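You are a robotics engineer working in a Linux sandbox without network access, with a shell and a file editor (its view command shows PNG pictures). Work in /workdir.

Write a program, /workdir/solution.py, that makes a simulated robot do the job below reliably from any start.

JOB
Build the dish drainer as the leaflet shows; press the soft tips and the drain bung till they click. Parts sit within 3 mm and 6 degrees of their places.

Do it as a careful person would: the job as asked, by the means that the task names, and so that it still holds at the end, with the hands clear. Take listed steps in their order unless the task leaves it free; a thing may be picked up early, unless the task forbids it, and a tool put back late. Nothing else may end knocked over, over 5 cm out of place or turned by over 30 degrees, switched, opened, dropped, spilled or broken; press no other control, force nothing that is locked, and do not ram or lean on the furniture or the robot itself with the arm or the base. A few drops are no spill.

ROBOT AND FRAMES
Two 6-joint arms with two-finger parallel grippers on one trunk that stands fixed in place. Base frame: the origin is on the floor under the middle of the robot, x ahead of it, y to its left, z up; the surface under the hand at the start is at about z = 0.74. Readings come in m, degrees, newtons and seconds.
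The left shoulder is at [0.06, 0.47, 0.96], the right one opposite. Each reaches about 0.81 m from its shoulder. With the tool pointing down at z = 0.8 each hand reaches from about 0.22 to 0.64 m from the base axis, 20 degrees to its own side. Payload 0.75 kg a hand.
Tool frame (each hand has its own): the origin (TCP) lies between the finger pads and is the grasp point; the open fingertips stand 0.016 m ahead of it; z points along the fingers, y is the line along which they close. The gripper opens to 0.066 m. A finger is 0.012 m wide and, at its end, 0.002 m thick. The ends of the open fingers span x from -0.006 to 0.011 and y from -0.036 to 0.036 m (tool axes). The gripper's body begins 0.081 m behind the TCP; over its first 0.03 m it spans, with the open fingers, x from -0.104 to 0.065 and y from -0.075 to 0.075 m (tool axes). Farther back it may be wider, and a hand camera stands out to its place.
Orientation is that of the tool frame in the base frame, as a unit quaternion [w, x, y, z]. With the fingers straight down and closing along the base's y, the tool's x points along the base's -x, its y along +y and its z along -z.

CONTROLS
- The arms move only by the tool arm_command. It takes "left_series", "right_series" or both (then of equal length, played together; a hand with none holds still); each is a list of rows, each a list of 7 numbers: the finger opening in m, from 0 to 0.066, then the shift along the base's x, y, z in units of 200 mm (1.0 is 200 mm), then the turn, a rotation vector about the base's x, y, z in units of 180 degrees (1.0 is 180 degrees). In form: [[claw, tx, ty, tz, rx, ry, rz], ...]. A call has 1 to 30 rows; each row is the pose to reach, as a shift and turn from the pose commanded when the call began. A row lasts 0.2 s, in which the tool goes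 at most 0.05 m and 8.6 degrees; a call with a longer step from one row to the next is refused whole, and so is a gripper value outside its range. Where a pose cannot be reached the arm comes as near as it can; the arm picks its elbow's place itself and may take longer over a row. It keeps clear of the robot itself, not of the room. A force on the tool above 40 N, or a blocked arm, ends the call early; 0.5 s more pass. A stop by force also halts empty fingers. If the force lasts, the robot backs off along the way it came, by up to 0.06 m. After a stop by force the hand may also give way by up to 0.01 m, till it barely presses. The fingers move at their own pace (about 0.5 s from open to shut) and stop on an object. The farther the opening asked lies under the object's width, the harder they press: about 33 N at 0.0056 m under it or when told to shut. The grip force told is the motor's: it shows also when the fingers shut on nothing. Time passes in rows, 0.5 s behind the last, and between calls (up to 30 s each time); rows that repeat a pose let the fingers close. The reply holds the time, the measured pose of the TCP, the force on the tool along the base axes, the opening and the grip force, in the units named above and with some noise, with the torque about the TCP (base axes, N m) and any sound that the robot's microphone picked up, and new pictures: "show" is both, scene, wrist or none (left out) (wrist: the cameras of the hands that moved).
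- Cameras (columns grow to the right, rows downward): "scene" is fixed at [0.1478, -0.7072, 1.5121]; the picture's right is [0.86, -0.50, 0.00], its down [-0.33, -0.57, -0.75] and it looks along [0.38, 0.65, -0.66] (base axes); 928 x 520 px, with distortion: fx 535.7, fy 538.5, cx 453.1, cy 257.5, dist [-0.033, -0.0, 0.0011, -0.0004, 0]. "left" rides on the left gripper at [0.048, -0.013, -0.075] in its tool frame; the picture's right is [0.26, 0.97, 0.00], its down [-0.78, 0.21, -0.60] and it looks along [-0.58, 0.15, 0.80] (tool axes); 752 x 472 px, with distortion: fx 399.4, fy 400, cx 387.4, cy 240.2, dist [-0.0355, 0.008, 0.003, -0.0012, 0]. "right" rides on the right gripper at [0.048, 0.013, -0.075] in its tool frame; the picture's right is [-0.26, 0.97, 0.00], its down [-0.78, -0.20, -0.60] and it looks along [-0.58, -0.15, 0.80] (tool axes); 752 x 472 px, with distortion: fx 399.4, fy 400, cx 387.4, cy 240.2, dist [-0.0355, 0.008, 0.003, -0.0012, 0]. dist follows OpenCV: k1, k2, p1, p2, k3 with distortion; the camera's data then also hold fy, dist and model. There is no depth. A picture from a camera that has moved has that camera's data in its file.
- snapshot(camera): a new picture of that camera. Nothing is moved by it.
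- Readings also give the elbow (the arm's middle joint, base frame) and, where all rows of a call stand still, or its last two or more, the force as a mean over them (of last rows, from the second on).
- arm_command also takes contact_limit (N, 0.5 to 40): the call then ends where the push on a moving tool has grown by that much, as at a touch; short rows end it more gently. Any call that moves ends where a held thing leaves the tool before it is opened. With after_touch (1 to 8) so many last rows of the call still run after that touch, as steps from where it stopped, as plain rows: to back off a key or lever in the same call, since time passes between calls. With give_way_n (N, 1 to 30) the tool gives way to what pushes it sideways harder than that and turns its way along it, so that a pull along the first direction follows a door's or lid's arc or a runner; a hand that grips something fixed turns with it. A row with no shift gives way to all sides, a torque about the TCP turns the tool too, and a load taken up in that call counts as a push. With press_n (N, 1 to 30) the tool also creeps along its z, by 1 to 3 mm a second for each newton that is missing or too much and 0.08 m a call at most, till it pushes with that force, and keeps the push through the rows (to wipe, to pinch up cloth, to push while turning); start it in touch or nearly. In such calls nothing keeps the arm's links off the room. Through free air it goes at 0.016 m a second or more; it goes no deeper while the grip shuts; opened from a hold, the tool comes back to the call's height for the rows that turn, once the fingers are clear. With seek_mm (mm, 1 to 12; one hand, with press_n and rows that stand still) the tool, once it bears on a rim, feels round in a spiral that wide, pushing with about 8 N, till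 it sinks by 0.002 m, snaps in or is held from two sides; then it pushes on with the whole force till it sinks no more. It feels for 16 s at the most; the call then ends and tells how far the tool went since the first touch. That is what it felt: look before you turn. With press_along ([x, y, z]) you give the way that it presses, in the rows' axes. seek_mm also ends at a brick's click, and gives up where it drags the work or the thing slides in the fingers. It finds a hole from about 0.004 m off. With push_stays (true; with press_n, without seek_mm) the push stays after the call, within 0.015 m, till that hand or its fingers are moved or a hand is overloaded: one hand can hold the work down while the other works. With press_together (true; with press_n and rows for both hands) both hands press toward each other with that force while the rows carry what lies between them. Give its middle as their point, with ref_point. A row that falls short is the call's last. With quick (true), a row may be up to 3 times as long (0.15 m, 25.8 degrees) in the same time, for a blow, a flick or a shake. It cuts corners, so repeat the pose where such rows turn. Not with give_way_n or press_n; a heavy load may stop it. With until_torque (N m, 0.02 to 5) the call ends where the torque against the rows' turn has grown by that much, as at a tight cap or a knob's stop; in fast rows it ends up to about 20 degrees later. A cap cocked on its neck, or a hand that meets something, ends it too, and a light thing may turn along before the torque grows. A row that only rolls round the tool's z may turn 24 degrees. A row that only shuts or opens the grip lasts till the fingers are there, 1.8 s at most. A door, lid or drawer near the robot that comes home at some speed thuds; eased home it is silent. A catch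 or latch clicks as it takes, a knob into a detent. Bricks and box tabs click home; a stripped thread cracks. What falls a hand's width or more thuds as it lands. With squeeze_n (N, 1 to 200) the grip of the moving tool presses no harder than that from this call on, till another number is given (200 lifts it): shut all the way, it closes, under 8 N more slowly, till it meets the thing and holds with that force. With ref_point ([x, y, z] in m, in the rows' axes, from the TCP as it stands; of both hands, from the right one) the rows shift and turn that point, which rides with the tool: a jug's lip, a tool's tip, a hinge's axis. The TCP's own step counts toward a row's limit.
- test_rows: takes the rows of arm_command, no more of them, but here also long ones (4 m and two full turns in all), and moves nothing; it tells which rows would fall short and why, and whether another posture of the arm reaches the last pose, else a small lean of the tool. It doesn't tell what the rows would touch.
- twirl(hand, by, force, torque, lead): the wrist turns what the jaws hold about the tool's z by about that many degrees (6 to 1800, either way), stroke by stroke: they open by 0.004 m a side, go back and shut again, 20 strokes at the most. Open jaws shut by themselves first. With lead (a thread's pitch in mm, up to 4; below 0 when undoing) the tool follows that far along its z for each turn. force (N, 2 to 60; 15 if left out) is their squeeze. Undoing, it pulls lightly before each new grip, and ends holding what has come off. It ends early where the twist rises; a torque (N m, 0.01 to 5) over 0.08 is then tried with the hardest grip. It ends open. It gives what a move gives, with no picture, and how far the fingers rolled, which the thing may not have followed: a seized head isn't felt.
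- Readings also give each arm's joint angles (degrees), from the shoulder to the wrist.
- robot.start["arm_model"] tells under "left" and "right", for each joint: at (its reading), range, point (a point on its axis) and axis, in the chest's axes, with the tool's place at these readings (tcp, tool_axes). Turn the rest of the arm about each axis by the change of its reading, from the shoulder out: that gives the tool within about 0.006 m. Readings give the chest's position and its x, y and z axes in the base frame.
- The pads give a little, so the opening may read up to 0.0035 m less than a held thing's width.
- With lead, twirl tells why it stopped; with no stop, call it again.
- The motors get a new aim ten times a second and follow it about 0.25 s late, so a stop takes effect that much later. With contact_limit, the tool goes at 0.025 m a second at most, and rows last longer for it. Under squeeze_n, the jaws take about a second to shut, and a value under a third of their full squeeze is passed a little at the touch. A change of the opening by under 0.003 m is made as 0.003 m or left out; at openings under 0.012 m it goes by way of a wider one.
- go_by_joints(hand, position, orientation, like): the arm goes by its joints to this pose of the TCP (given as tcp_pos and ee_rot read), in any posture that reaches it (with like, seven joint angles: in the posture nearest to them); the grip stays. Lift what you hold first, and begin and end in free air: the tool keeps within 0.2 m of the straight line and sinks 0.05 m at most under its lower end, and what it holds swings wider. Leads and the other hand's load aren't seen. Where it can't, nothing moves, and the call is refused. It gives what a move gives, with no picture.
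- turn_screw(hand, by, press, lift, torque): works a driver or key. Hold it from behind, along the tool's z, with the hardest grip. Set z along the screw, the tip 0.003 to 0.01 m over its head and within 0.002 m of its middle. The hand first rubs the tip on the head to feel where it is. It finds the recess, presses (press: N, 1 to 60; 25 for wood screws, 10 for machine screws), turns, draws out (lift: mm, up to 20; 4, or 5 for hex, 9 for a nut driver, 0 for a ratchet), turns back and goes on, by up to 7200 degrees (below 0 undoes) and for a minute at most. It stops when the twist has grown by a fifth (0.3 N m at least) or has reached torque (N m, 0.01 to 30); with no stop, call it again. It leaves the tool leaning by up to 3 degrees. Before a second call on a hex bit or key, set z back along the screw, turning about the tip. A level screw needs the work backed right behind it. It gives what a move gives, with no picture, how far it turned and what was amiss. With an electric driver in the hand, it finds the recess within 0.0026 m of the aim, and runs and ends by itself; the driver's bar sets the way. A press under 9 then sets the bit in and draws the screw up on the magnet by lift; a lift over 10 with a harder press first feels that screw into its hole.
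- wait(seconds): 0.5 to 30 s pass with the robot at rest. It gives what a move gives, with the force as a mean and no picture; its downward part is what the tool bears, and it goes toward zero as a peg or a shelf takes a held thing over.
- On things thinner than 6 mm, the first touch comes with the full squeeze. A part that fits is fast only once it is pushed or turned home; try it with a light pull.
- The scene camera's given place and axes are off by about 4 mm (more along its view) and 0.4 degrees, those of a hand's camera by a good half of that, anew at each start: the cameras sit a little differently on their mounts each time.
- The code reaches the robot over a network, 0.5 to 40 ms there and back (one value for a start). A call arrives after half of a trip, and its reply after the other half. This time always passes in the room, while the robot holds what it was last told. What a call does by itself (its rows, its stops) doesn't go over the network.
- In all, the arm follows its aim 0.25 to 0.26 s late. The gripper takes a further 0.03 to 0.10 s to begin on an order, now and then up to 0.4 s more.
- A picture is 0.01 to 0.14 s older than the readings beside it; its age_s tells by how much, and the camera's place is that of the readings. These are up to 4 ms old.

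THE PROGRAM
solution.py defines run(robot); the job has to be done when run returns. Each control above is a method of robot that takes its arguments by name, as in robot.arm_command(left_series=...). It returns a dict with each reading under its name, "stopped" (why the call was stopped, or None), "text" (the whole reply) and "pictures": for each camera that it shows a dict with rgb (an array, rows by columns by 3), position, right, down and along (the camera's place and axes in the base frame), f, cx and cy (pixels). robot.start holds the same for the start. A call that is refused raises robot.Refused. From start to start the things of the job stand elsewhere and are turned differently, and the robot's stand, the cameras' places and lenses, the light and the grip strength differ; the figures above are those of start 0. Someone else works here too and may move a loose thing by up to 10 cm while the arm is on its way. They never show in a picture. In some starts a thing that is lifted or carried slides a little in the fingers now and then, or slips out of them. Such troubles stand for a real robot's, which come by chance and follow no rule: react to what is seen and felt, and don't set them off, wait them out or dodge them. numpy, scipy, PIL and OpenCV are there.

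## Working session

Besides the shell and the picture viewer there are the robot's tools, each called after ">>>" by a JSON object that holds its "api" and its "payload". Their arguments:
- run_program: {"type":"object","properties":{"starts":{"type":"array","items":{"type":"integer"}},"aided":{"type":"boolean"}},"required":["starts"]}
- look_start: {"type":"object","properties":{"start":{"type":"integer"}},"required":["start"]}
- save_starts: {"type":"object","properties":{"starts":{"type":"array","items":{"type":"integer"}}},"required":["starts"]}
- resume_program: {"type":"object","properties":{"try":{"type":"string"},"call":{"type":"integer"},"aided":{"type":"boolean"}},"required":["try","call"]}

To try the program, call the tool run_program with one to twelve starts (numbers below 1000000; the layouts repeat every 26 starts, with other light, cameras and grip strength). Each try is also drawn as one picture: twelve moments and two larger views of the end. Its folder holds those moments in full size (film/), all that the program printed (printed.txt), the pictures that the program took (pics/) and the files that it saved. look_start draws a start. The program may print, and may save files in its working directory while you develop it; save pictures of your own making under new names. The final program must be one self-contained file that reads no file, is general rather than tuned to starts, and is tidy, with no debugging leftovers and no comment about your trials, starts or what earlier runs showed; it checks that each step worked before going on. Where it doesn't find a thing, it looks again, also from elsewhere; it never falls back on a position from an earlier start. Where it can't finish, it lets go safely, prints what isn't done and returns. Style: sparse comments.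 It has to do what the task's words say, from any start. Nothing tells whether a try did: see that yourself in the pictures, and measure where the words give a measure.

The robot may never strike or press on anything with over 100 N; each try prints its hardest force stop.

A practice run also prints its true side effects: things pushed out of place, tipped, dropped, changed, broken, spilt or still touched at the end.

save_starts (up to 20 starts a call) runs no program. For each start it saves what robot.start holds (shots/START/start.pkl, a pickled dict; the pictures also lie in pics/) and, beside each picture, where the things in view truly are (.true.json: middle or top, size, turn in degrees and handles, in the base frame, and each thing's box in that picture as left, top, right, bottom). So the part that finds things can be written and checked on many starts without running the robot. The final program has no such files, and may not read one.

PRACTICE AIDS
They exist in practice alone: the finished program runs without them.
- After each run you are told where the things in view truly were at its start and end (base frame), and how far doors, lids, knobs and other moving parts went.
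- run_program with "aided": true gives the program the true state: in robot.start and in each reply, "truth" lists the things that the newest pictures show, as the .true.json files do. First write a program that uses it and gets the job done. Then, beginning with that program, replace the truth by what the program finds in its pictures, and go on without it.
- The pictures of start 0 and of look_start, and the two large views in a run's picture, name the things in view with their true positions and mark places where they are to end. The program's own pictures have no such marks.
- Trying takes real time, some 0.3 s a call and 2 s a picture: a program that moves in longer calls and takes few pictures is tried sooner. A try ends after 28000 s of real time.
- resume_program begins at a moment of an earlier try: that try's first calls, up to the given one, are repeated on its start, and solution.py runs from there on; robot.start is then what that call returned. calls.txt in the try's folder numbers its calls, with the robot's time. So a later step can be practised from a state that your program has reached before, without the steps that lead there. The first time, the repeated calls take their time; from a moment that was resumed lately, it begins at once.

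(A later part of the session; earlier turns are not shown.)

>>> {"api": "run_program", "payload": {"starts": [122,125,108,128,149,153,137,142]}}

```text
start 122: the program ran to its end; ended at 1469 s after 803 calls; force stops 0; side effects: none; picture: runs/022_start122/film.png
truly, at the start (base frame, m): plate hoop middle [0.568, 0.418, 0.798], turned -90.0 degrees; plate hoop middle [0.568, 0.382, 0.798], turned -90.0 degrees; plate hoop middle [0.568, 0.346, 0.798], turned -90.0 degrees; plate hoop middle [0.568, 0.31, 0.798], turned -90.0 degrees; plate hoop middle [0.568, 0.274, 0.798], turned -90.0 degrees; plate hoop middle [0.568, 0.238, 0.798], turned -90.0 degrees; bamboo peg middle [0.583, -0.152, 0.802], turned 90.0 degrees; bamboo peg middle [0.583, -0.202, 0.802], turned 90.0 degrees; bamboo peg middle [0.583, -0.252, 0.802], turned 90.0 degrees; bamboo peg middle [0.583, -0.302, 0.802], turned 90.0 degrees; white cutlery cup middle [0.76, -0.258, 0.794], turned 5.0 degrees; teal cutlery cup middle [0.725, -0.119, 0.794], turned -9.0 degrees; orange cup divider middle [0.708, 0.343, 0.803], turned -90.0 degrees; soft peg tip middle [0.551, -0.242, 0.762], turned -159.0 degrees; soft peg tip middle [0.626, -0.254, 0.762], turned 178.0 degrees; soft peg tip middle [0.494, -0.264, 0.762], turned 14.0 degrees
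truly, at the end (base frame, m): plate hoop middle [0.556, 0.018, 0.804], turned -90.0 degrees; plate hoop middle [0.556, 0.05, 0.804], turned -90.0 degrees; plate hoop middle [0.556, 0.082, 0.804], turned -90.0 degrees; plate hoop middle [0.556, 0.114, 0.804], turned -90.0 degrees; plate hoop middle [0.556, 0.146, 0.804], turned -90.0 degrees; plate hoop middle [0.556, 0.178, 0.804], turned -90.0 degrees; bamboo peg middle [0.646, 0.121, 0.808], turned -30.0 degrees; bamboo peg middle [0.646, 0.069, 0.808], turned -135.0 degrees; bamboo peg middle [0.646, 0.173, 0.808], turned -105.0 degrees; bamboo peg middle [0.646, 0.017, 0.808], turned 54.0 degrees; white cutlery cup middle [0.631, -0.055, 0.8], turned 0.0 degrees; teal cutlery cup middle [0.56, -0.055, 0.8], turned 91.0 degrees; orange cup divider middle [0.561, -0.055, 0.813], turned 91.0 degrees; soft peg tip middle [0.646, 0.121, 0.855], turned -60.0 degrees; soft peg tip middle [0.646, 0.173, 0.855], turned -73.0 degrees; soft peg tip middle [0.646, 0.069, 0.855], turned 130.0 degrees
The dish drainer is built.

start 125: the program ran to its end; ended at 1296 s after 709 calls; force stops 0; side effects: none; picture: runs/022_start125/film.png
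truly, at the start (base frame, m): plate hoop middle [0.518, 0.368, 0.798], turned -90.0 degrees; plate hoop middle [0.518, 0.332, 0.798], turned -90.0 degrees; plate hoop middle [0.518, 0.296, 0.798], turned -90.0 degrees; plate hoop middle [0.518, 0.26, 0.798], turned -90.0 degrees; plate hoop middle [0.518, 0.224, 0.798], turned -90.0 degrees; plate hoop middle [0.518, 0.188, 0.798], turned -90.0 degrees; bamboo peg middle [0.533, -0.202, 0.802], turned 90.0 degrees; bamboo peg middle [0.533, -0.252, 0.802], turned 90.0 degrees; bamboo peg middle [0.533, -0.302, 0.802], turned 90.0 degrees; bamboo peg middle [0.533, -0.352, 0.802], turned 90.0 degrees; white cutlery cup middle [0.637, -0.434, 0.788], turned -132.0 degrees; teal cutlery cup middle [0.683, -0.225, 0.794], turned 172.0 degrees; orange cup divider middle [0.658, 0.293, 0.803], turned -90.0 degrees; soft peg tip middle [0.429, -0.247, 0.762], turned -31.0 degrees; soft peg tip middle [0.574, -0.393, 0.762], turned -66.0 degrees; soft peg tip middle [0.477, -0.355, 0.762], turned 90.0 degrees
truly, at the end (base frame, m): plate hoop middle [0.506, -0.032, 0.804], turned -90.0 degrees; plate hoop middle [0.506, 0.0, 0.804], turned -90.0 degrees; plate hoop middle [0.506, 0.032, 0.804], turned -90.0 degrees; plate hoop middle [0.506, 0.064, 0.804], turned -90.0 degrees; plate hoop middle [0.506, 0.096, 0.804], turned -90.0 degrees; plate hoop middle [0.506, 0.128, 0.804], turned -90.0 degrees; bamboo peg middle [0.596, 0.071, 0.808], turned 134.0 degrees; bamboo peg middle [0.596, 0.019, 0.808], turned 165.0 degrees; bamboo peg middle [0.596, 0.123, 0.808], turned -74.0 degrees; bamboo peg middle [0.596, -0.033, 0.808], turned 179.0 degrees; white cutlery cup middle [0.58, -0.106, 0.8], turned -90.0 degrees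; teal cutlery cup middle [0.51, -0.105, 0.8], turned 88.0 degrees; orange cup divider middle [0.511, -0.105, 0.813], turned 88.0 degrees; soft peg tip middle [0.596, 0.123, 0.855], turned 31.0 degrees; soft peg tip middle [0.596, 0.019, 0.855], turned 29.0 degrees; soft peg tip middle [0.596, -0.033, 0.855], turned 23.0 degrees
The dish drainer is built.

start 108: the program ran to its end; ended at 1257 s after 721 calls; force stops 0; side effects: none; picture: runs/022_start108/film.png
truly, at the start (base frame, m): plate hoop middle [0.518, 0.368, 0.798], turned -90.0 degrees; plate hoop middle [0.518, 0.332, 0.798], turned -90.0 degrees; plate hoop middle [0.518, 0.296, 0.798], turned -90.0 degrees; plate hoop middle [0.518, 0.26, 0.798], turned -90.0 degrees; plate hoop middle [0.518, 0.224, 0.798], turned -90.0 degrees; plate hoop middle [0.518, 0.188, 0.798], turned -90.0 degrees; bamboo peg middle [0.533, -0.202, 0.802], turned 90.0 degrees; bamboo peg middle [0.533, -0.252, 0.802], turned 90.0 degrees; bamboo peg middle [0.533, -0.302, 0.802], turned 90.0 degrees; bamboo peg middle [0.533, -0.352, 0.802], turned 90.0 degrees; white cutlery cup middle [0.763, -0.246, 0.782], turned 11.0 degrees; teal cutlery cup middle [0.695, -0.369, 0.794], turned 103.0 degrees; orange cup divider middle [0.658, 0.293, 0.803], turned -90.0 degrees; soft peg tip middle [0.413, -0.278, 0.762], turned 3.0 degrees; soft peg tip middle [0.386, -0.32, 0.749], turned 70.0 degrees; soft peg tip middle [0.394, -0.211, 0.75], turned -50.0 degrees
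truly, at the end (base frame, m): plate hoop middle [0.506, -0.032, 0.804], turned -90.0 degrees; plate hoop middle [0.506, 0.0, 0.804], turned -90.0 degrees; plate hoop middle [0.506, 0.032, 0.804], turned -90.0 degrees; plate hoop middle [0.506, 0.064, 0.804], turned -90.0 degrees; plate hoop middle [0.506, 0.096, 0.804], turned -90.0 degrees; plate hoop middle [0.506, 0.128, 0.804], turned -90.0 degrees; bamboo peg middle [0.596, 0.071, 0.808], turned 150.0 degrees; bamboo peg middle [0.596, 0.019, 0.808], turned 166.0 degrees; bamboo peg middle [0.596, 0.123, 0.808], turned -17.0 degrees; bamboo peg middle [0.596, -0.033, 0.808], turned 179.0 degrees; white cutlery cup middle [0.58, -0.104, 0.8], turned 90.0 degrees; teal cutlery cup middle [0.511, -0.105, 0.8], turned 89.0 degrees; orange cup divider middle [0.511, -0.105, 0.813], turned 88.0 degrees; soft peg tip middle [0.596, 0.071, 0.855], turned -87.0 degrees; soft peg tip middle [0.596, 0.019, 0.855], turned -136.0 degrees; soft peg tip middle [0.596, 0.123, 0.855], turned 30.0 degrees
The dish drainer is built.

start 128: the program ran to its end; ended at 1257 s after 698 calls; force stops 0; side effects: none; picture: runs/022_start128/film.png
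truly, at the start (base frame, m): plate hoop middle [0.518, 0.368, 0.798], turned -90.0 degrees; plate hoop middle [0.518, 0.332, 0.798], turned -90.0 degrees; plate hoop middle [0.518, 0.296, 0.798], turned -90.0 degrees; plate hoop middle [0.518, 0.26, 0.798], turned -90.0 degrees; plate hoop middle [0.518, 0.224, 0.798], turned -90.0 degrees; plate hoop middle [0.518, 0.188, 0.798], turned -90.0 degrees; bamboo peg middle [0.533, -0.202, 0.802], turned 90.0 degrees; bamboo peg middle [0.533, -0.252, 0.802], turned 90.0 degrees; bamboo peg middle [0.533, -0.302, 0.802], turned 90.0 degrees; bamboo peg middle [0.533, -0.352, 0.802], turned 90.0 degrees; white cutlery cup middle [0.669, -0.312, 0.794], turned 138.0 degrees; teal cutlery cup middle [0.598, -0.427, 0.788], turned 9.0 degrees; orange cup divider middle [0.658, 0.293, 0.803], turned -90.0 degrees; soft peg tip middle [0.58, -0.327, 0.762], turned 168.0 degrees; soft peg tip middle [0.462, -0.361, 0.762], turned -40.0 degrees; soft peg tip middle [0.468, -0.214, 0.762], turned 42.0 degrees
truly, at the end (base frame, m): plate hoop middle [0.506, -0.032, 0.804], turned -90.0 degrees; plate hoop middle [0.506, 0.0, 0.804], turned -90.0 degrees; plate hoop middle [0.506, 0.032, 0.804], turned -90.0 degrees; plate hoop middle [0.506, 0.064, 0.804], turned -90.0 degrees; plate hoop middle [0.506, 0.096, 0.804], turned -90.0 degrees; plate hoop middle [0.506, 0.128, 0.804], turned -90.0 degrees; bamboo peg middle [0.596, 0.071, 0.808], turned 133.0 degrees; bamboo peg middle [0.596, 0.019, 0.808], turned 165.0 degrees; bamboo peg middle [0.596, 0.123, 0.808], turned -44.0 degrees; bamboo peg middle [0.596, -0.033, 0.808], turned 178.0 degrees; white cutlery cup middle [0.581, -0.105, 0.8], turned -180.0 degrees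; teal cutlery cup middle [0.511, -0.105, 0.8], turned 90.0 degrees; orange cup divider middle [0.511, -0.105, 0.813], turned 90.0 degrees; soft peg tip middle [0.596, 0.019, 0.855], turned -102.0 degrees; soft peg tip middle [0.596, 0.123, 0.855], turned 73.0 degrees; soft peg tip middle [0.596, 0.071, 0.855], turned 89.0 degrees
The dish drainer is built.

start 149: the program ran to its end; ended at 1298 s after 749 calls; force stops 0; side effects: none; picture: runs/022_start149/film.png
truly, at the start (base frame, m): plate hoop middle [0.518, 0.368, 0.798], turned -90.0 degrees; plate hoop middle [0.518, 0.332, 0.798], turned -90.0 degrees; plate hoop middle [0.518, 0.296, 0.798], turned -90.0 degrees; plate hoop middle [0.518, 0.26, 0.798], turned -90.0 degrees; plate hoop middle [0.518, 0.224, 0.798], turned -90.0 degrees; plate hoop middle [0.518, 0.188, 0.798], turned -90.0 degrees; bamboo peg middle [0.533, -0.202, 0.802], turned 90.0 degrees; bamboo peg middle [0.533, -0.252, 0.802], turned 90.0 degrees; bamboo peg middle [0.533, -0.302, 0.802], turned 90.0 degrees; bamboo peg middle [0.533, -0.352, 0.802], turned 90.0 degrees; white cutlery cup middle [0.677, -0.159, 0.794], turned -123.0 degrees; teal cutlery cup middle [0.761, -0.289, 0.782], turned -100.0 degrees; orange cup divider middle [0.658, 0.293, 0.803], turned -90.0 degrees; soft peg tip middle [0.498, -0.265, 0.762], turned 45.0 degrees; soft peg tip middle [0.397, -0.061, 0.75], turned 61.0 degrees; soft peg tip middle [0.563, -0.338, 0.762], turned 53.0 degrees
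truly, at the end (base frame, m): plate hoop middle [0.507, -0.032, 0.804], turned -90.0 degrees; plate hoop middle [0.507, 0.0, 0.804], turned -90.0 degrees; plate hoop middle [0.506, 0.031, 0.804], turned -90.0 degrees; plate hoop middle [0.507, 0.063, 0.804], turned -90.0 degrees; plate hoop middle [0.506, 0.095, 0.804], turned -90.0 degrees; plate hoop middle [0.507, 0.127, 0.804], turned -90.0 degrees; bamboo peg middle [0.596, 0.071, 0.808], turned 150.0 degrees; bamboo peg middle [0.597, 0.019, 0.808], turned 165.0 degrees; bamboo peg middle [0.596, 0.123, 0.808], turned -82.0 degrees; bamboo peg middle [0.597, -0.033, 0.808], turned 58.0 degrees; white cutlery cup middle [0.582, -0.105, 0.8], turned -90.0 degrees; teal cutlery cup middle [0.511, -0.105, 0.8], turned -90.0 degrees; orange cup divider middle [0.512, -0.105, 0.813], turned 90.0 degrees; soft peg tip middle [0.596, 0.071, 0.855], turned -150.0 degrees; soft peg tip middle [0.596, 0.123, 0.855], turned 150.0 degrees; soft peg tip middle [0.597, -0.033, 0.855], turned -124.0 degrees
The dish drainer is built.

start 153: the program ran to its end; ended at 1319 s after 705 calls; force stops 0; side effects: none; picture: runs/022_start153/film.png
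truly, at the start (base frame, m): plate hoop middle [0.518, 0.418, 0.798], turned -90.0 degrees; plate hoop middle [0.518, 0.382, 0.798], turned -90.0 degrees; plate hoop middle [0.518, 0.346, 0.798], turned -90.0 degrees; plate hoop middle [0.518, 0.31, 0.798], turned -90.0 degrees; plate hoop middle [0.518, 0.274, 0.798], turned -90.0 degrees; plate hoop middle [0.518, 0.238, 0.798], turned -90.0 degrees; bamboo peg middle [0.533, -0.152, 0.802], turned 90.0 degrees; bamboo peg middle [0.533, -0.202, 0.802], turned 90.0 degrees; bamboo peg middle [0.533, -0.252, 0.802], turned 90.0 degrees; bamboo peg middle [0.533, -0.302, 0.802], turned 90.0 degrees; white cutlery cup middle [0.589, -0.382, 0.782], turned 9.0 degrees; teal cutlery cup middle [0.701, -0.217, 0.794], turned 171.0 degrees; orange cup divider middle [0.658, 0.343, 0.803], turned -90.0 degrees; soft peg tip middle [0.682, 0.091, 0.762], turned 10.0 degrees; soft peg tip middle [0.473, -0.145, 0.762], turned -61.0 degrees; soft peg tip middle [0.419, -0.134, 0.762], turned 83.0 degrees
truly, at the end (base frame, m): plate hoop middle [0.506, 0.018, 0.804], turned -90.0 degrees; plate hoop middle [0.506, 0.05, 0.804], turned -90.0 degrees; plate hoop middle [0.506, 0.082, 0.804], turned -90.0 degrees; plate hoop middle [0.506, 0.114, 0.804], turned -90.0 degrees; plate hoop middle [0.506, 0.146, 0.804], turned -90.0 degrees; plate hoop middle [0.506, 0.178, 0.804], turned -90.0 degrees; bamboo peg middle [0.596, 0.121, 0.808], turned -92.0 degrees; bamboo peg middle [0.596, 0.069, 0.808], turned 150.0 degrees; bamboo peg middle [0.596, 0.172, 0.808], turned -81.0 degrees; bamboo peg middle [0.596, 0.017, 0.808], turned -180.0 degrees; white cutlery cup middle [0.58, -0.055, 0.8], turned 90.0 degrees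; teal cutlery cup middle [0.51, -0.056, 0.8], turned 89.0 degrees; orange cup divider middle [0.511, -0.056, 0.813], turned -91.0 degrees; soft peg tip middle [0.596, 0.121, 0.855], turned -4.0 degrees; soft peg tip middle [0.596, 0.017, 0.855], turned 70.0 degrees; soft peg tip middle [0.596, 0.173, 0.855], turned 0.0 degrees
The dish drainer is built.

start 137: the program ran to its end; ended at 1305 s after 730 calls; force stops 0; side effects: none; picture: runs/022_start137/film.png
truly, at the start (base frame, m): plate hoop middle [0.518, 0.368, 0.798], turned -90.0 degrees; plate hoop middle [0.518, 0.332, 0.798], turned -90.0 degrees; plate hoop middle [0.518, 0.296, 0.798], turned -90.0 degrees; plate hoop middle [0.518, 0.26, 0.798], turned -90.0 degrees; plate hoop middle [0.518, 0.224, 0.798], turned -90.0 degrees; plate hoop middle [0.518, 0.188, 0.798], turned -90.0 degrees; bamboo peg middle [0.533, -0.202, 0.802], turned 90.0 degrees; bamboo peg middle [0.533, -0.252, 0.802], turned 90.0 degrees; bamboo peg middle [0.533, -0.302, 0.802], turned 90.0 degrees; bamboo peg middle [0.533, -0.352, 0.802], turned 90.0 degrees; white cutlery cup middle [0.691, -0.075, 0.794], turned -47.0 degrees; teal cutlery cup middle [0.752, -0.338, 0.79], turned 58.0 degrees; orange cup divider middle [0.658, 0.293, 0.803], turned -90.0 degrees; soft peg tip middle [0.571, -0.355, 0.762], turned -128.0 degrees; soft peg tip middle [0.578, -0.455, 0.75], turned 18.0 degrees; soft peg tip middle [0.409, -0.253, 0.762], turned -132.0 degrees
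truly, at the end (base frame, m): plate hoop middle [0.507, -0.032, 0.804], turned -90.0 degrees; plate hoop middle [0.507, 0.001, 0.804], turned -90.0 degrees; plate hoop middle [0.507, 0.033, 0.804], turned -90.0 degrees; plate hoop middle [0.507, 0.065, 0.804], turned -90.0 degrees; plate hoop middle [0.507, 0.097, 0.804], turned -90.0 degrees; plate hoop middle [0.507, 0.129, 0.804], turned -90.0 degrees; bamboo peg middle [0.597, 0.072, 0.808], turned 151.0 degrees; bamboo peg middle [0.597, 0.02, 0.808], turned 165.0 degrees; bamboo peg middle [0.597, 0.124, 0.808], turned -16.0 degrees; bamboo peg middle [0.597, -0.032, 0.808], turned 60.0 degrees; white cutlery cup middle [0.581, -0.105, 0.8], turned 0.0 degrees; teal cutlery cup middle [0.511, -0.104, 0.8], turned 89.0 degrees; orange cup divider middle [0.512, -0.104, 0.813], turned 89.0 degrees; soft peg tip middle [0.597, 0.072, 0.855], turned 180.0 degrees; soft peg tip middle [0.597, 0.02, 0.855], turned -135.0 degrees; soft peg tip middle [0.597, 0.124, 0.855], turned -59.0 degrees
The dish drainer is built.

start 142: the program ran to its end; ended at 1252 s after 701 calls; force stops 0; side effects: none; picture: runs/022_start142/film.png
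truly, at the start (base frame, m): plate hoop middle [0.518, 0.368, 0.798], turned -90.0 degrees; plate hoop middle [0.518, 0.332, 0.798], turned -90.0 degrees; plate hoop middle [0.518, 0.296, 0.798], turned -90.0 degrees; plate hoop middle [0.518, 0.26, 0.798], turned -90.0 degrees; plate hoop middle [0.518, 0.224, 0.798], turned -90.0 degrees; plate hoop middle [0.518, 0.188, 0.798], turned -90.0 degrees; bamboo peg middle [0.533, -0.202, 0.802], turned 90.0 degrees; bamboo peg middle [0.533, -0.252, 0.802], turned 90.0 degrees; bamboo peg middle [0.533, -0.302, 0.802], turned 90.0 degrees; bamboo peg middle [0.533, -0.352, 0.802], turned 90.0 degrees; white cutlery cup middle [0.681, -0.201, 0.794], turned -108.0 degrees; teal cutlery cup middle [0.693, -0.105, 0.794], turned 62.0 degrees; orange cup divider middle [0.658, 0.293, 0.803], turned -90.0 degrees; soft peg tip middle [0.398, -0.141, 0.75], turned 62.0 degrees; soft peg tip middle [0.495, -0.221, 0.762], turned 152.0 degrees; soft peg tip middle [0.585, -0.205, 0.762], turned -130.0 degrees
truly, at the end (base frame, m): plate hoop middle [0.506, -0.032, 0.804], turned -90.0 degrees; plate hoop middle [0.506, 0.0, 0.804], turned -90.0 degrees; plate hoop middle [0.506, 0.032, 0.804], turned -90.0 degrees; plate hoop middle [0.506, 0.064, 0.804], turned -90.0 degrees; plate hoop middle [0.506, 0.096, 0.804], turned -90.0 degrees; plate hoop middle [0.506, 0.128, 0.804], turned -90.0 degrees; bamboo peg middle [0.596, 0.071, 0.808], turned 163.0 degrees; bamboo peg middle [0.596, 0.019, 0.808], turned 165.0 degrees; bamboo peg middle [0.596, 0.123, 0.808], turned -18.0 degrees; bamboo peg middle [0.596, -0.033, 0.808], turned 164.0 degrees; white cutlery cup middle [0.581, -0.105, 0.8], turned 0.0 degrees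; teal cutlery cup middle [0.511, -0.104, 0.8], turned 90.0 degrees; orange cup divider middle [0.511, -0.104, 0.813], turned 90.0 degrees; soft peg tip middle [0.596, -0.033, 0.855], turned 105.0 degrees; soft peg tip middle [0.596, 0.019, 0.855], turned 108.0 degrees; soft peg tip middle [0.596, 0.123, 0.855], turned -60.0 degrees
The dish drainer is built.
```

```bash
cd /workdir && ls && cat mk.sh && wc -l src/*.py && python3 sm.py 022 | head -150
```

```text
G.pkl
__pycache__
cat.py
dev.py
ed.py
extra.json
hull.npy
lg.sh
mk.sh
old
pfit.py
pics
rg.sh
rs.py
runs
shots
sm.py
solution.py
src
start0
t.py
t2.py
t3.py
t4.py
tplan.py
v
#!/bin/bash
cd /workdir; (echo 'import os; os.environ["OMP_NUM_THREADS"]=os.environ["OPENBLAS_NUM_THREADS"]="1"'; cat src/[a-w]_*.py src/x_dev.py ${@:-src/y_run.py}) > solution.py; python3 -m py_compile solution.py
   209 src/a_base.py
   274 src/b_cam.py
   120 src/c_kit.py
   312 src/d_arm.py
   319 src/e_shape.py
   100 src/f_room.py
   204 src/g_plan.py
   327 src/h_look.py
   232 src/i_hands.py
   257 src/j_job.py
    39 src/x_dev.py
     0 src/y_run.py
  2393 total
start108  B_s Ps Ps P>s Ps Ts Ts T_s Ts Hs Hs Hs Hs Hs Hs Ws Cs D>s 1257s [] 
start122  Bf_s Pf_>s P>s P>s Ps T_s T_s T_s Ts Hs Hs Hs Hs Hs Hs Ws Cs D>s 1469s [] 
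start125  Bf_s Pf_s Ps P>s Ps Ts Ts Ts Ts Hs Hs Hs Hs Hs Hs Ws C_s D>s 1296s [] 
start128  Bf_s Ps Ps P>s Ps Ts Ts T_s Ts Hs Hs Hs Hs Hs Hs Ws Cs D>s 1257s [] 
start137  B_s Ps Ps P>s Ps Ts Ts T_s T_s Hs Hs Hs Hs Hs Hs Ws Cf_s D>s 1305s [] 
start142  Bs Ps Ps P>s Ps Ts Ts T_s Ts Hs Hs Hs Hs Hs Hs Ws C_s D>s 1252s [] 
start149  Bf_s Ps Ps P>s Ps T_s Ts T_s Ts Hs Hs Hs Hs Hs Hs Ws Cs D>s 1298s [] 
start153  Bf__s Pf_>s Ps P>s Ps Ts Ts T_s Ts Hs Hs Hs Hs Hs Hs Ws C_s Ds 1319s [] 
```

```bash
cd /workdir && cat src/a_base.py src/b_cam.py
```

```text
"""Builds the dish drainer. Places are in the kit's frame: the origin lies on the table under the tray's middle."""
import copy
import functools
import re

import cv2
import numpy as np
from numpy.linalg import norm
from scipy.sparse.csgraph import dijkstra
from scipy.spatial import cKDTree
from scipy.spatial.transform import Rotation

MM, DEG = 1e-3, np.pi / 180
EX, EY, EZ = np.eye(3)


def note(*words): pass  #D
def record(*things): pass  #D
def trace(*things): pass  #D
UNITS = np.repeat([1e3, 1 / DEG], 3)  #D
class Trouble(Exception):
    """A step did not work out."""


# ---------------------------------------------------------------- geometry (poses are 4 x 4 matrices)

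def unit(v):
    v = np.asarray(v, float)
    return v / (norm(v, axis=-1, keepdims=True) + 1e-12)


def angle(a, b):
    return np.arccos(np.clip((unit(a) * unit(b)).sum(-1), -1, 1))


def wrap(a):
    return (a + np.pi) % (2 * np.pi) - np.pi


def about(axis, a):
    a = np.asarray(a, float)
    i, j = (axis + 1) % 3, (axis + 2) % 3
    R = np.zeros(a.shape + (3, 3))
    R[..., axis, axis] = 1
    R[..., i, i] = R[..., j, j] = np.cos(a)
    R[..., j, i] = np.sin(a)
    R[..., i, j] = -R[..., j, i]
    return R


def rot_x(a):
    return about(0, a)


def rot_y(a):
    return about(1, a)


def rot_z(a):
    return about(2, a)


def turn(v):
    return cv2.Rodrigues(np.asarray(v, float))[0]


def turn_of(R):
    return Rotation.from_matrix(R).as_rotvec()


def nearest_rotation(M):
    U, _, V = np.linalg.svd(M)
    return U @ V


def axes(z, y):
    """Rotation with this z axis and a y axis as near as can be to the given one."""
    z = unit(z)
    x = unit(np.cross(y, z))
    return np.stack(np.broadcast_arrays(x, np.cross(z, x), z), -1)


def pose(p=(0, 0, 0), R=np.eye(3)):
    p = np.asarray(p, float)
    T = np.zeros(np.broadcast_shapes(p.shape[:-1], R.shape[:-2]) + (4, 4))
    T[..., :3, :3], T[..., :3, 3], T[..., 3, 3] = R, p, 1
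    return T


def inverse(T):
    R = np.swapaxes(T[..., :3, :3], -1, -2)
    return pose(-(R @ T[..., :3, 3:])[..., 0], R)


def moved(T, P):
    """The points P carried by the pose or poses T."""
    P = np.asarray(P, float)
    if P.ndim == 1:
        return T[..., :3, :3] @ P + T[..., :3, 3]
    return P @ np.swapaxes(T[..., :3, :3], -1, -2) + T[..., None, :3, 3]


def offset(A, B):
    """Shift and turn that take pose B to pose A."""
    return np.r_[A[:3, 3] - B[:3, 3], turn_of(A[:3, :3] @ B[:3, :3].T)]


def nudged(T, x):
    return pose(T[:3, 3] + x[:3], turn(x[3:]) @ T[:3, :3])


def raised(T, height):
    return pose(np.multiply.outer(height, EZ)) @ T


def backed(T, way):
    return T @ pose(np.multiply.outer(way, -EZ))


def spread(shift, turning):
    """Information matrix of a pose that is known to so many metres and radians."""
    return np.diag(1 / np.r_[np.broadcast_to(shift, 3), np.broadcast_to(turning, 3)] ** 2.)


def softened(info, doubt):
    """The information that is left when a pose has this further doubt, itself given as information."""
    return np.linalg.inv(np.linalg.inv(info + np.eye(6)) + np.linalg.inv(doubt))


def taken_at(info, point):
    """Information that holds for a turn about this point, for a turn about the origin instead."""
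    A = np.eye(6)
    A[:3, 3:] = np.cross(np.eye(3), point).T
    return A.T @ info @ A


def grid(*values):
    return [a.ravel() for a in np.meshgrid(*values, indexing='ij')]


def disc(radius, step):
    x, y = grid(*[np.arange(-int(radius / step), int(radius / step) + 1) * step] * 2)
    return np.c_[x, y, 0 * x][np.hypot(x, y) <= radius]


# Things take up room as balls (x, y, z, radius) or as convex solids with eight corners.

def balls(P, r):
    P = np.reshape(P, (-1, 3))
    return np.c_[P, np.full(len(P), r)]


def chain(P, r, step):
    """Balls along a line through the points P."""
    P = np.asarray(P, float)
    along = np.r_[0, np.cumsum(norm(np.diff(P, axis=0), axis=1))]
    at = np.linspace(0, along[-1], int(along[-1] / step) + 2)
    return balls(np.array([np.interp(at, along, c) for c in P.T]).T, r)


def carried(T, B):
    return np.c_[moved(T, B[:, :3]), B[:, 3]]


def corners(low, high):
    return np.array([[x, y, z] for x in (low[0], high[0]) for y in (low[1], high[1]) for z in (low[2], high[2])], float)


def wedge(a, b):
    """The solid between two rectangles, each given as x from, x to, y from, y to and z in mm."""
    return np.array([(r[i], r[j], r[4]) for i in (0, 1) for j in (2, 3) for r in (a, b)]) * MM


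def faces(solids):
    """Outward normals and offsets of the solids' faces."""
    a, b, c = (solids[:, list(k)] for k in ((0, 4, 0, 2, 0, 1), (1, 5, 1, 3, 2, 3), (2, 6, 4, 6, 4, 5)))
    n = unit(np.cross(b - a, c - a))
    n *= np.sign((n * (a - solids.mean(1, keepdims=True))).sum(2, keepdims=True))
    return n.astype(np.float32), -(n * a).sum(2, keepdims=True).astype(np.float32)


def skin(solids, step):
    """Points along the solids' edges."""
    first, second = np.array([(i, i + bit) for bit in (1, 2, 4) for i in range(8) if not i & bit]).T
    a, way = solids[:, first].reshape(-1, 3), (solids[:, second] - solids[:, first]).reshape(-1, 3)
    count = (norm(way, axis=1) / step).astype(int)
    edge, k = np.nonzero(np.arange(count.max(initial=0)) < count[:, None])
    return np.vstack([solids.reshape(-1, 3), a[edge] + way[edge] * ((k + 1) / (count[edge] + 1))[:, None]])


def gap(solids, P):
    """How far each point is at least from all the solids."""
    flat = np.ascontiguousarray(P.reshape(-1, 3).T, np.float32)
    least = np.full(flat.shape[1], 9, np.float32)
    for n, d in zip(*faces(solids)):
        least = np.minimum(least, (n @ flat + d).max(0))
    return least.reshape(P.shape[:-1])


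def struck(solids, eye, rays, grow=0.):
    """For each ray, at how many times its length it first meets a solid; 9 if it meets none."""
    first = np.full(len(rays), 9, np.float32)
    rays = np.ascontiguousarray(rays.T, np.float32)
    for n, d in zip(*faces(solids)):
        slope = n @ rays + 1e-9
        t = (grow - n @ eye.astype(np.float32)[:, None] - d) / slope
        enter, leave = np.where(slope < 0, t, -9).max(0), np.where(slope < 0, 9, t).min(0)
        first = np.where((enter < leave) & (enter > 0), np.minimum(first, enter), first)
    return first


# ---------------------------------------------------------------- pictures and edge fitting

GREY, WHITE, YELLOW, TEAL, ORANGE, LIT, ANY, BUSY = range(8)
MIXES = [(.34, .4, .26), (0, .2, .8), (.8, .5, -1.3), (-1, .6, .4), (1, -.8, -.2)]
BLEED = np.array([0, 0, 0, .5, .3, 0, 0])  # pixels by which a pale ground eats into a strong colour


class Picture:
    """A picture with its lens, its camera's pose T (right, down, along) and the depth of what hides the view."""

    def __init__(self, data):
        self.rgb = np.asarray(data['rgb'])
        self.h, self.w = self.rgb.shape[:2]
        self.f = np.array([data['f'], data.get('fy', data['f'])], float)
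        self.c = np.array([data['cx'], data['cy']], float)
        self.dist = np.array(data.get('dist', np.zeros(5)), float)
        self.T = pose(data['position'], nearest_rotation(np.array([data['right'], data['down'], data['along']], float).T))
        self.front = self.covered = np.full((self.h // 2 + 1, self.w // 2 + 1), 9, np.float32)
        self.layers = {}

    @property
    def eye(self):
        return self.T[:3, 3]

    def layer(self, kind):
        """Log brightness or a log colour ratio, so that contrast does not depend on the light."""
        if not self.layers:
            self.layers['log'] = np.log(cv2.GaussianBlur(self.rgb.astype(np.float32), (0, 0), .7) + 10)
        if kind == LIT and kind not in self.layers:
            grey = np.exp(self.layer(GREY))
            self.layers[kind] = np.clip(grey / np.percentile(grey[::4, ::4], 80), .4, .75).astype(np.float32) * 2
        if kind == BUSY and kind not in self.layers:
            self.layers[kind] = cv2.blur((slopes(self, GREY, 1.) ** 2).sum(2), (11, 11))
        if kind == ANY and kind not in self.layers:
            self.layers[kind] = np.dstack([self.layer(GREY), self.layer(YELLOW)])
        if kind not in self.layers:
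            self.layers[kind] = cv2.transform(self.layers['log'], np.array([MIXES[kind]], np.float32))
        return self.layers[kind]

    def lens(self, X):
        z = np.maximum(X[..., 2], 1e-3)
        x, y = X[..., 0] / z, X[..., 1] / z
        k1, k2, p1, p2, k3 = self.dist
        r2 = np.minimum(x * x + y * y, 2.5)
        g = 1 + r2 * (k1 + r2 * (k2 + r2 * k3))
        xc, yc = np.clip(x, -1.6, 1.6), np.clip(y, -1.6, 1.6)
        u = x * g + 2 * p1 * xc * yc + p2 * (r2 + 2 * xc * xc)
        v = y * g + 2 * p2 * xc * yc + p1 * (r2 + 2 * yc * yc)
        return np.stack([u, v], -1) * self.f + self.c

    def local(self, P):
        return (np.asarray(P) - self.eye) @ self.T[:3, :3]

    def project(self, P):
        return self.lens(self.local(P))

    def ray(self, uv):
        uv = np.asarray(uv, float)
        n = cv2.undistortPoints(((uv - self.c) / self.f).reshape(-1, 1, 2), np.eye(3), self.dist).reshape(uv.shape)
        return unit(np.concatenate([n, np.ones(uv.shape[:-1] + (1,))], -1) @ self.T[:3, :3].T)

    def on_plane(self, uv, z):
        d = self.ray(uv)
        return self.eye + d * ((z - self.eye[2]) / np.minimum(d[..., 2], -1e-3))[..., None]

    def open_at(self, uv, depth, border=3):
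        ok = (depth > .015) & (uv >= border).all(-1) & (uv < np.array([self.w, self.h]) - 1 - border).all(-1)
        ij = np.where(ok[..., None], uv / 2 + .5, 0).astype(int)
        return ok & (self.front[ij[..., 1], ij[..., 0]] > depth)

    def shows(self, P, border=3):
        X = self.local(P)
        return self.open_at(self.lens(X), X[..., 2], border)

    def sample(self, image, uv):
        flat = uv.astype(np.float32).reshape(-1, uv.shape[-2], 2)
        out = [cv2.remap(image, b, None, cv2.INTER_LINEAR, borderMode=cv2.BORDER_REPLICATE)
               for b in np.array_split(flat, len(flat) // 30000 + 1)]
        return np.concatenate(out).reshape(uv.shape[:-1] + image.shape[2:])

    def cover(self, solids):
        """These solids hide what lies behind them for good."""
        rays = self.ray(np.stack(np.meshgrid(np.arange(0, self.w + 4, 4), np.arange(0, self.h + 4, 4)), -1) + 1.)
        seen = [C for C in solids if (self.local(C)[:, 2] > .02).any()]
        depth = struck(np.array(seen), self.eye, (rays / (rays @ self.T[:3, 2:3])).reshape(-1, 3), .0012).reshape(rays.shape[:2])
        self.front = self.covered = depth.repeat(2, 0).repeat(2, 1)[:self.h // 2 + 1, :self.w // 2 + 1]

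    def hide(self, B):
        """These balls hide what lies behind them until the next call."""
        X = self.local(B[:, :3])
        uv = self.lens(X)
        size = B[:, 3] * self.f[0] * norm(X, axis=1) / np.maximum(X[:, 2], .02) ** 2 + 1.5
        near = (X[:, 2] > .02) & (np.abs(uv - self.c) < self.c + 30 + size[:, None]).all(1)
        front = np.full_like(self.covered, 9)
        for (u, v), r, depth in sorted(zip(uv[near].tolist(), size[near].tolist(), X[near, 2].tolist()), key=lambda b: -b[2]):
            cv2.circle(front, (round(u * 4), round(v * 4)), round(r * 4), depth + .002, -1, shift=3)
        self.front = np.minimum(front, self.covered)

    def seen_from(self, T):
        """The same picture, placed in the frame T."""
        twin = copy.copy(self)
        twin.T = inverse(T) @ self.T
        return twin


# An edge set has one row for each point: place (3), tangent (3), outward (3), layer, sign, weight, length.
# The sign is +1 where the layer grows outward, -1 where it falls and 0 where it may do either.

def edges(P, T, O, kind, sign, weight, length):
    P = np.atleast_2d(P)
    E = np.empty((len(P), 13))
    E[:, :3], E[:, 3:6], E[:, 6:9] = P, T, O
    E[:, 9], E[:, 10], E[:, 11], E[:, 12] = kind, sign, weight, length
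    return E


def line(a, b, outward, kind, sign, weight=1., step=.004):
    a, b = np.asarray(a, float), np.asarray(b, float)
    n = max(2, int(norm(b - a) / step))
    return edges(a + (b - a) * ((np.arange(n) + .5) / n)[:, None], unit(b - a), outward, kind, sign, weight, norm(b - a) / n)


def rings(C, r, kind, sign, weight=1., n=16):
    """Level circles about one or more middles."""
    a = np.tile((np.arange(n) + .5) * 2 * np.pi / n, len(np.atleast_2d(C)))
    O = np.c_[np.cos(a), np.sin(a), 0 * a]
    return edges(np.repeat(np.atleast_2d(C), n, 0) + O * r, np.c_[-O[:, 1], O[:, 0], 0 * a], O, kind, sign, weight, 2 * np.pi * r / n)


def rod(P, T, r, eye, kind, sign, weight, length):
    """Both outlines of a round rod that runs through the points P along T."""
    D = eye - P
    D = D - T * (D * T).sum(-1, keepdims=True)
    s = np.minimum(r / norm(D, axis=1), .9)[:, None]
    D = unit(D)
    side = np.cross(T, D) * np.sqrt(1 - s * s)
    return np.vstack([edges(P + o * r, T, o, kind, sign, weight, length) for o in (D * s + side, D * s - side)])


def facing(E, eye):
    """How squarely the outward side of each edge point faces the eye."""
    return (E[:, 6:9] * unit(eye - E[:, :3])).sum(1)


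def placed(E, T):
    E = E.copy()
    E[:, :9] = (E[:, :9].reshape(-1, 3) @ T[:3, :3].T).reshape(-1, 9)
    E[:, :3] += T[:3, 3]
    return E


def in_picture(pic, E):
    """Pixel, outward normal and weight of each edge point."""
    uv, along, out = pic.project(np.stack([E[:, :3], E[:, :3] + E[:, 3:6] * 1e-4, E[:, :3] + E[:, 6:9] * 1e-4]))
    t = (along - uv) * 1e4
    size = norm(t, axis=1) + 1e-9
    n = np.c_[t[:, 1], -t[:, 0]] / size[:, None]
    n *= np.where((n * (out - uv)).sum(1) < 0, -1, 1)[:, None]
    return uv, n, E[:, 11] * np.minimum(1, size * E[:, 12] / 5)


def match(pic, E, reach, floor=.012):
    """For each edge point the nearest strong edge of its sign: pixel, normal, weight (0 if none), full weight."""
    uv, n, w = in_picture(pic, E)
    steps = np.arange(-reach - 1, reach + 1.01, .5)
    t = np.c_[-n[:, 1], n[:, 0]]
    at = uv[:, None, None] + n[:, None, None] * steps[:, None] + t[:, None, None] * np.array([-1., 0, 1])[:, None, None]
    g = np.zeros((len(E), len(steps) - 2))
    for kind in np.unique(E[:, 9]):
        own = E[:, 9] == kind
        profile = pic.sample(pic.layer(int(kind)), at[own]).mean(1)
        rise = profile[:, 2:] - profile[:, :-2]
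        g[own] = norm(rise, axis=2) if kind == ANY else rise
    g = np.where(E[:, 10:11] == 0, np.abs(g), g * E[:, 10:11])
    mid, s = g[:, 1:-1], steps[2:-2]
    peak = (mid >= g[:, :-2]) & (mid > g[:, 2:]) & (mid > floor)
    score = np.where(peak, np.sqrt(np.abs(mid)) * np.exp(-.5 * (s / (.6 * reach)) ** 2), 0)
    rows, k = np.arange(len(E)), score.argmax(1)
    a, b, c = g[rows, k], g[rows, k + 1], g[rows, k + 2]
    d = s[k] + .25 * (a - c) / np.minimum(a - 2 * b + c, -1e-9) * peak[rows, k]
    found = uv + n * (d - E[:, 10] * BLEED[E[:, 9].astype(int)])[:, None]
    good = peak[rows, k] * pic.open_at(found, pic.local(E[:, :3])[:, 2], 1) * np.clip(b / (4 * floor), 0, 1)
    return found, n, w * good, w


def seen_edges(pic, shape, T):
    E = placed(shape(moved(inverse(T), pic.eye)), T)
    return E[pic.shows(E[:, :3])]


class Fit:
    """Pose T of a shape, fitted to the edges in some pictures. The guess counts with the information prior."""

    def __init__(self, pics, shape, guess, prior, reaches=(8, 5, 3, 2), start=None, floor=.012):
        T = guess if start is None else start
        self.info, self.share, self.support, self.missed = np.zeros((6, 6)), 0., 0., 0.
        for reach in reaches:
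            sets = [(pic, seen_edges(pic, shape, T)) for pic in pics]
            found = [(pic, moved(inverse(T), E[:, :3])) + match(pic, E, reach, floor) for pic, E in sets if len(E)]
            if not found:
                break
            for _ in range(3):
                H, g, hit, total = np.zeros((6, 6)), np.zeros(6), 0., 1e-9
                for pic, local, uv, n, w, full in found:
                    P = moved(T, local)
                    at = pic.project(P + np.eye(4, 3, -1)[:, None] * 1e-5)
                    r = ((uv - at[0]) * n).sum(1)
                    S = ((at[1:] - at[0]) * n).sum(2).T * 1e5
                    J = np.c_[S, np.cross(P - T[:3, 3], S)]
                    k = w / (1 + (r / (.25 * reach)) ** 2)
                    H += J.T @ (J * k[:, None])
                    g += J.T @ (k * r)
                    hit += (w * (np.abs(r) < 1.2)).sum()
                    total += full.sum()
                T = nudged(T, np.linalg.solve(H + prior, g - prior @ offset(T, guess)))
            self.info, self.support, self.share, self.missed = H, hit, hit / total, total - hit
        self.T, self.off = T, offset(T, guess)
        self.cov = np.linalg.inv(self.info + prior)


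def fit_camera(pic, E, prior, reaches, start=None, floor=.012):
    """Fits the camera's pose to edges whose places are known; the picture is left as it was."""
    T = pic.T
    own = placed(E, inverse(T))
    fit = Fit([pic], lambda eye: own, T, prior, reaches, None if start is None else T @ inverse(start) @ T, floor)
    fit.T = T @ inverse(fit.T) @ T
    return fit


def slopes(pic, kind, blur=1.6):
    """Gradient of a layer, with strong and weak edges made much alike."""
    if ('slope', kind, blur) not in pic.layers:
        soft = cv2.GaussianBlur(pic.layer(kind), (0, 0), blur)
        gx, gy = cv2.Sobel(soft, -1, 1, 0, scale=1 / 8), cv2.Sobel(soft, -1, 0, 1, scale=1 / 8)
        if kind == ANY:
            second = np.less(*np.dsplit(gx * gx + gy * gy, 2))[..., 0]
            gx, gy = np.where(second, gx[..., 1], gx[..., 0]), np.where(second, gy[..., 1], gy[..., 0])
        size = np.sqrt((.032 / blur) ** 2 + gx * gx + gy * gy)
        pic.layers['slope', kind, blur] = np.dstack([gx / size, gy / size])
    return pic.layers['slope', kind, blur]


def thinned(w, count):
    """About so many indices, drawn evenly by the weights w."""
    return np.nonzero(np.diff(np.floor(np.cumsum(np.r_[0, w]) * min(1., count / (w.sum() + 1e-9)))))[0]


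def search_picture(pic, E, span, rolls=(0.,), keep=1, step=3):
    """Best shifts (pixels) and rolls about the picture's middle for laying the edge set on the picture."""
    uv, n, w = in_picture(pic, E)
    pick = thinned(w, 350)
    if len(pick) < 8:
        return []
    uv, n, E = uv[pick], n[pick], E[pick]
    du, dv = grid(*[np.arange(-span, span + 1, step)] * 2)
    pad, free = span + 60, cv2.resize(cv2.erode(pic.front, None), (pic.w, pic.h))[..., None] > .2
    scores = np.zeros((len(rolls), len(du)))
    for kind in np.unique(E[:, 9]):
        G = np.pad(slopes(pic, int(kind)) * free, ((pad, pad), (pad, pad), (0, 0)))
        own = E[:, 9] == kind
        for i, roll in enumerate(rolls):
            M = rot_z(roll)[:2, :2]
            at = np.round((uv[own] - pic.c) @ M.T + pic.c).astype(int) + pad
            dot = (G[at[:, 1:] + dv, at[:, :1] + du] * (n[own] @ M.T)[:, None]).sum(2)
            dot = np.maximum(np.where(E[own, 10:11] == 0, np.abs(dot), dot * E[own, 10:11]), 0)
            scores[i] += (dot * dot * dot).sum(0)
    out = []
    for _ in range(keep):
        i, k = np.unravel_index(scores.argmax(), scores.shape)
        out.append((np.array([du[k], dv[k]], float), rolls[i]))
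        scores[:, np.hypot(du - du[k], dv - dv[k]) < 3 * step] = 0
    return out
```

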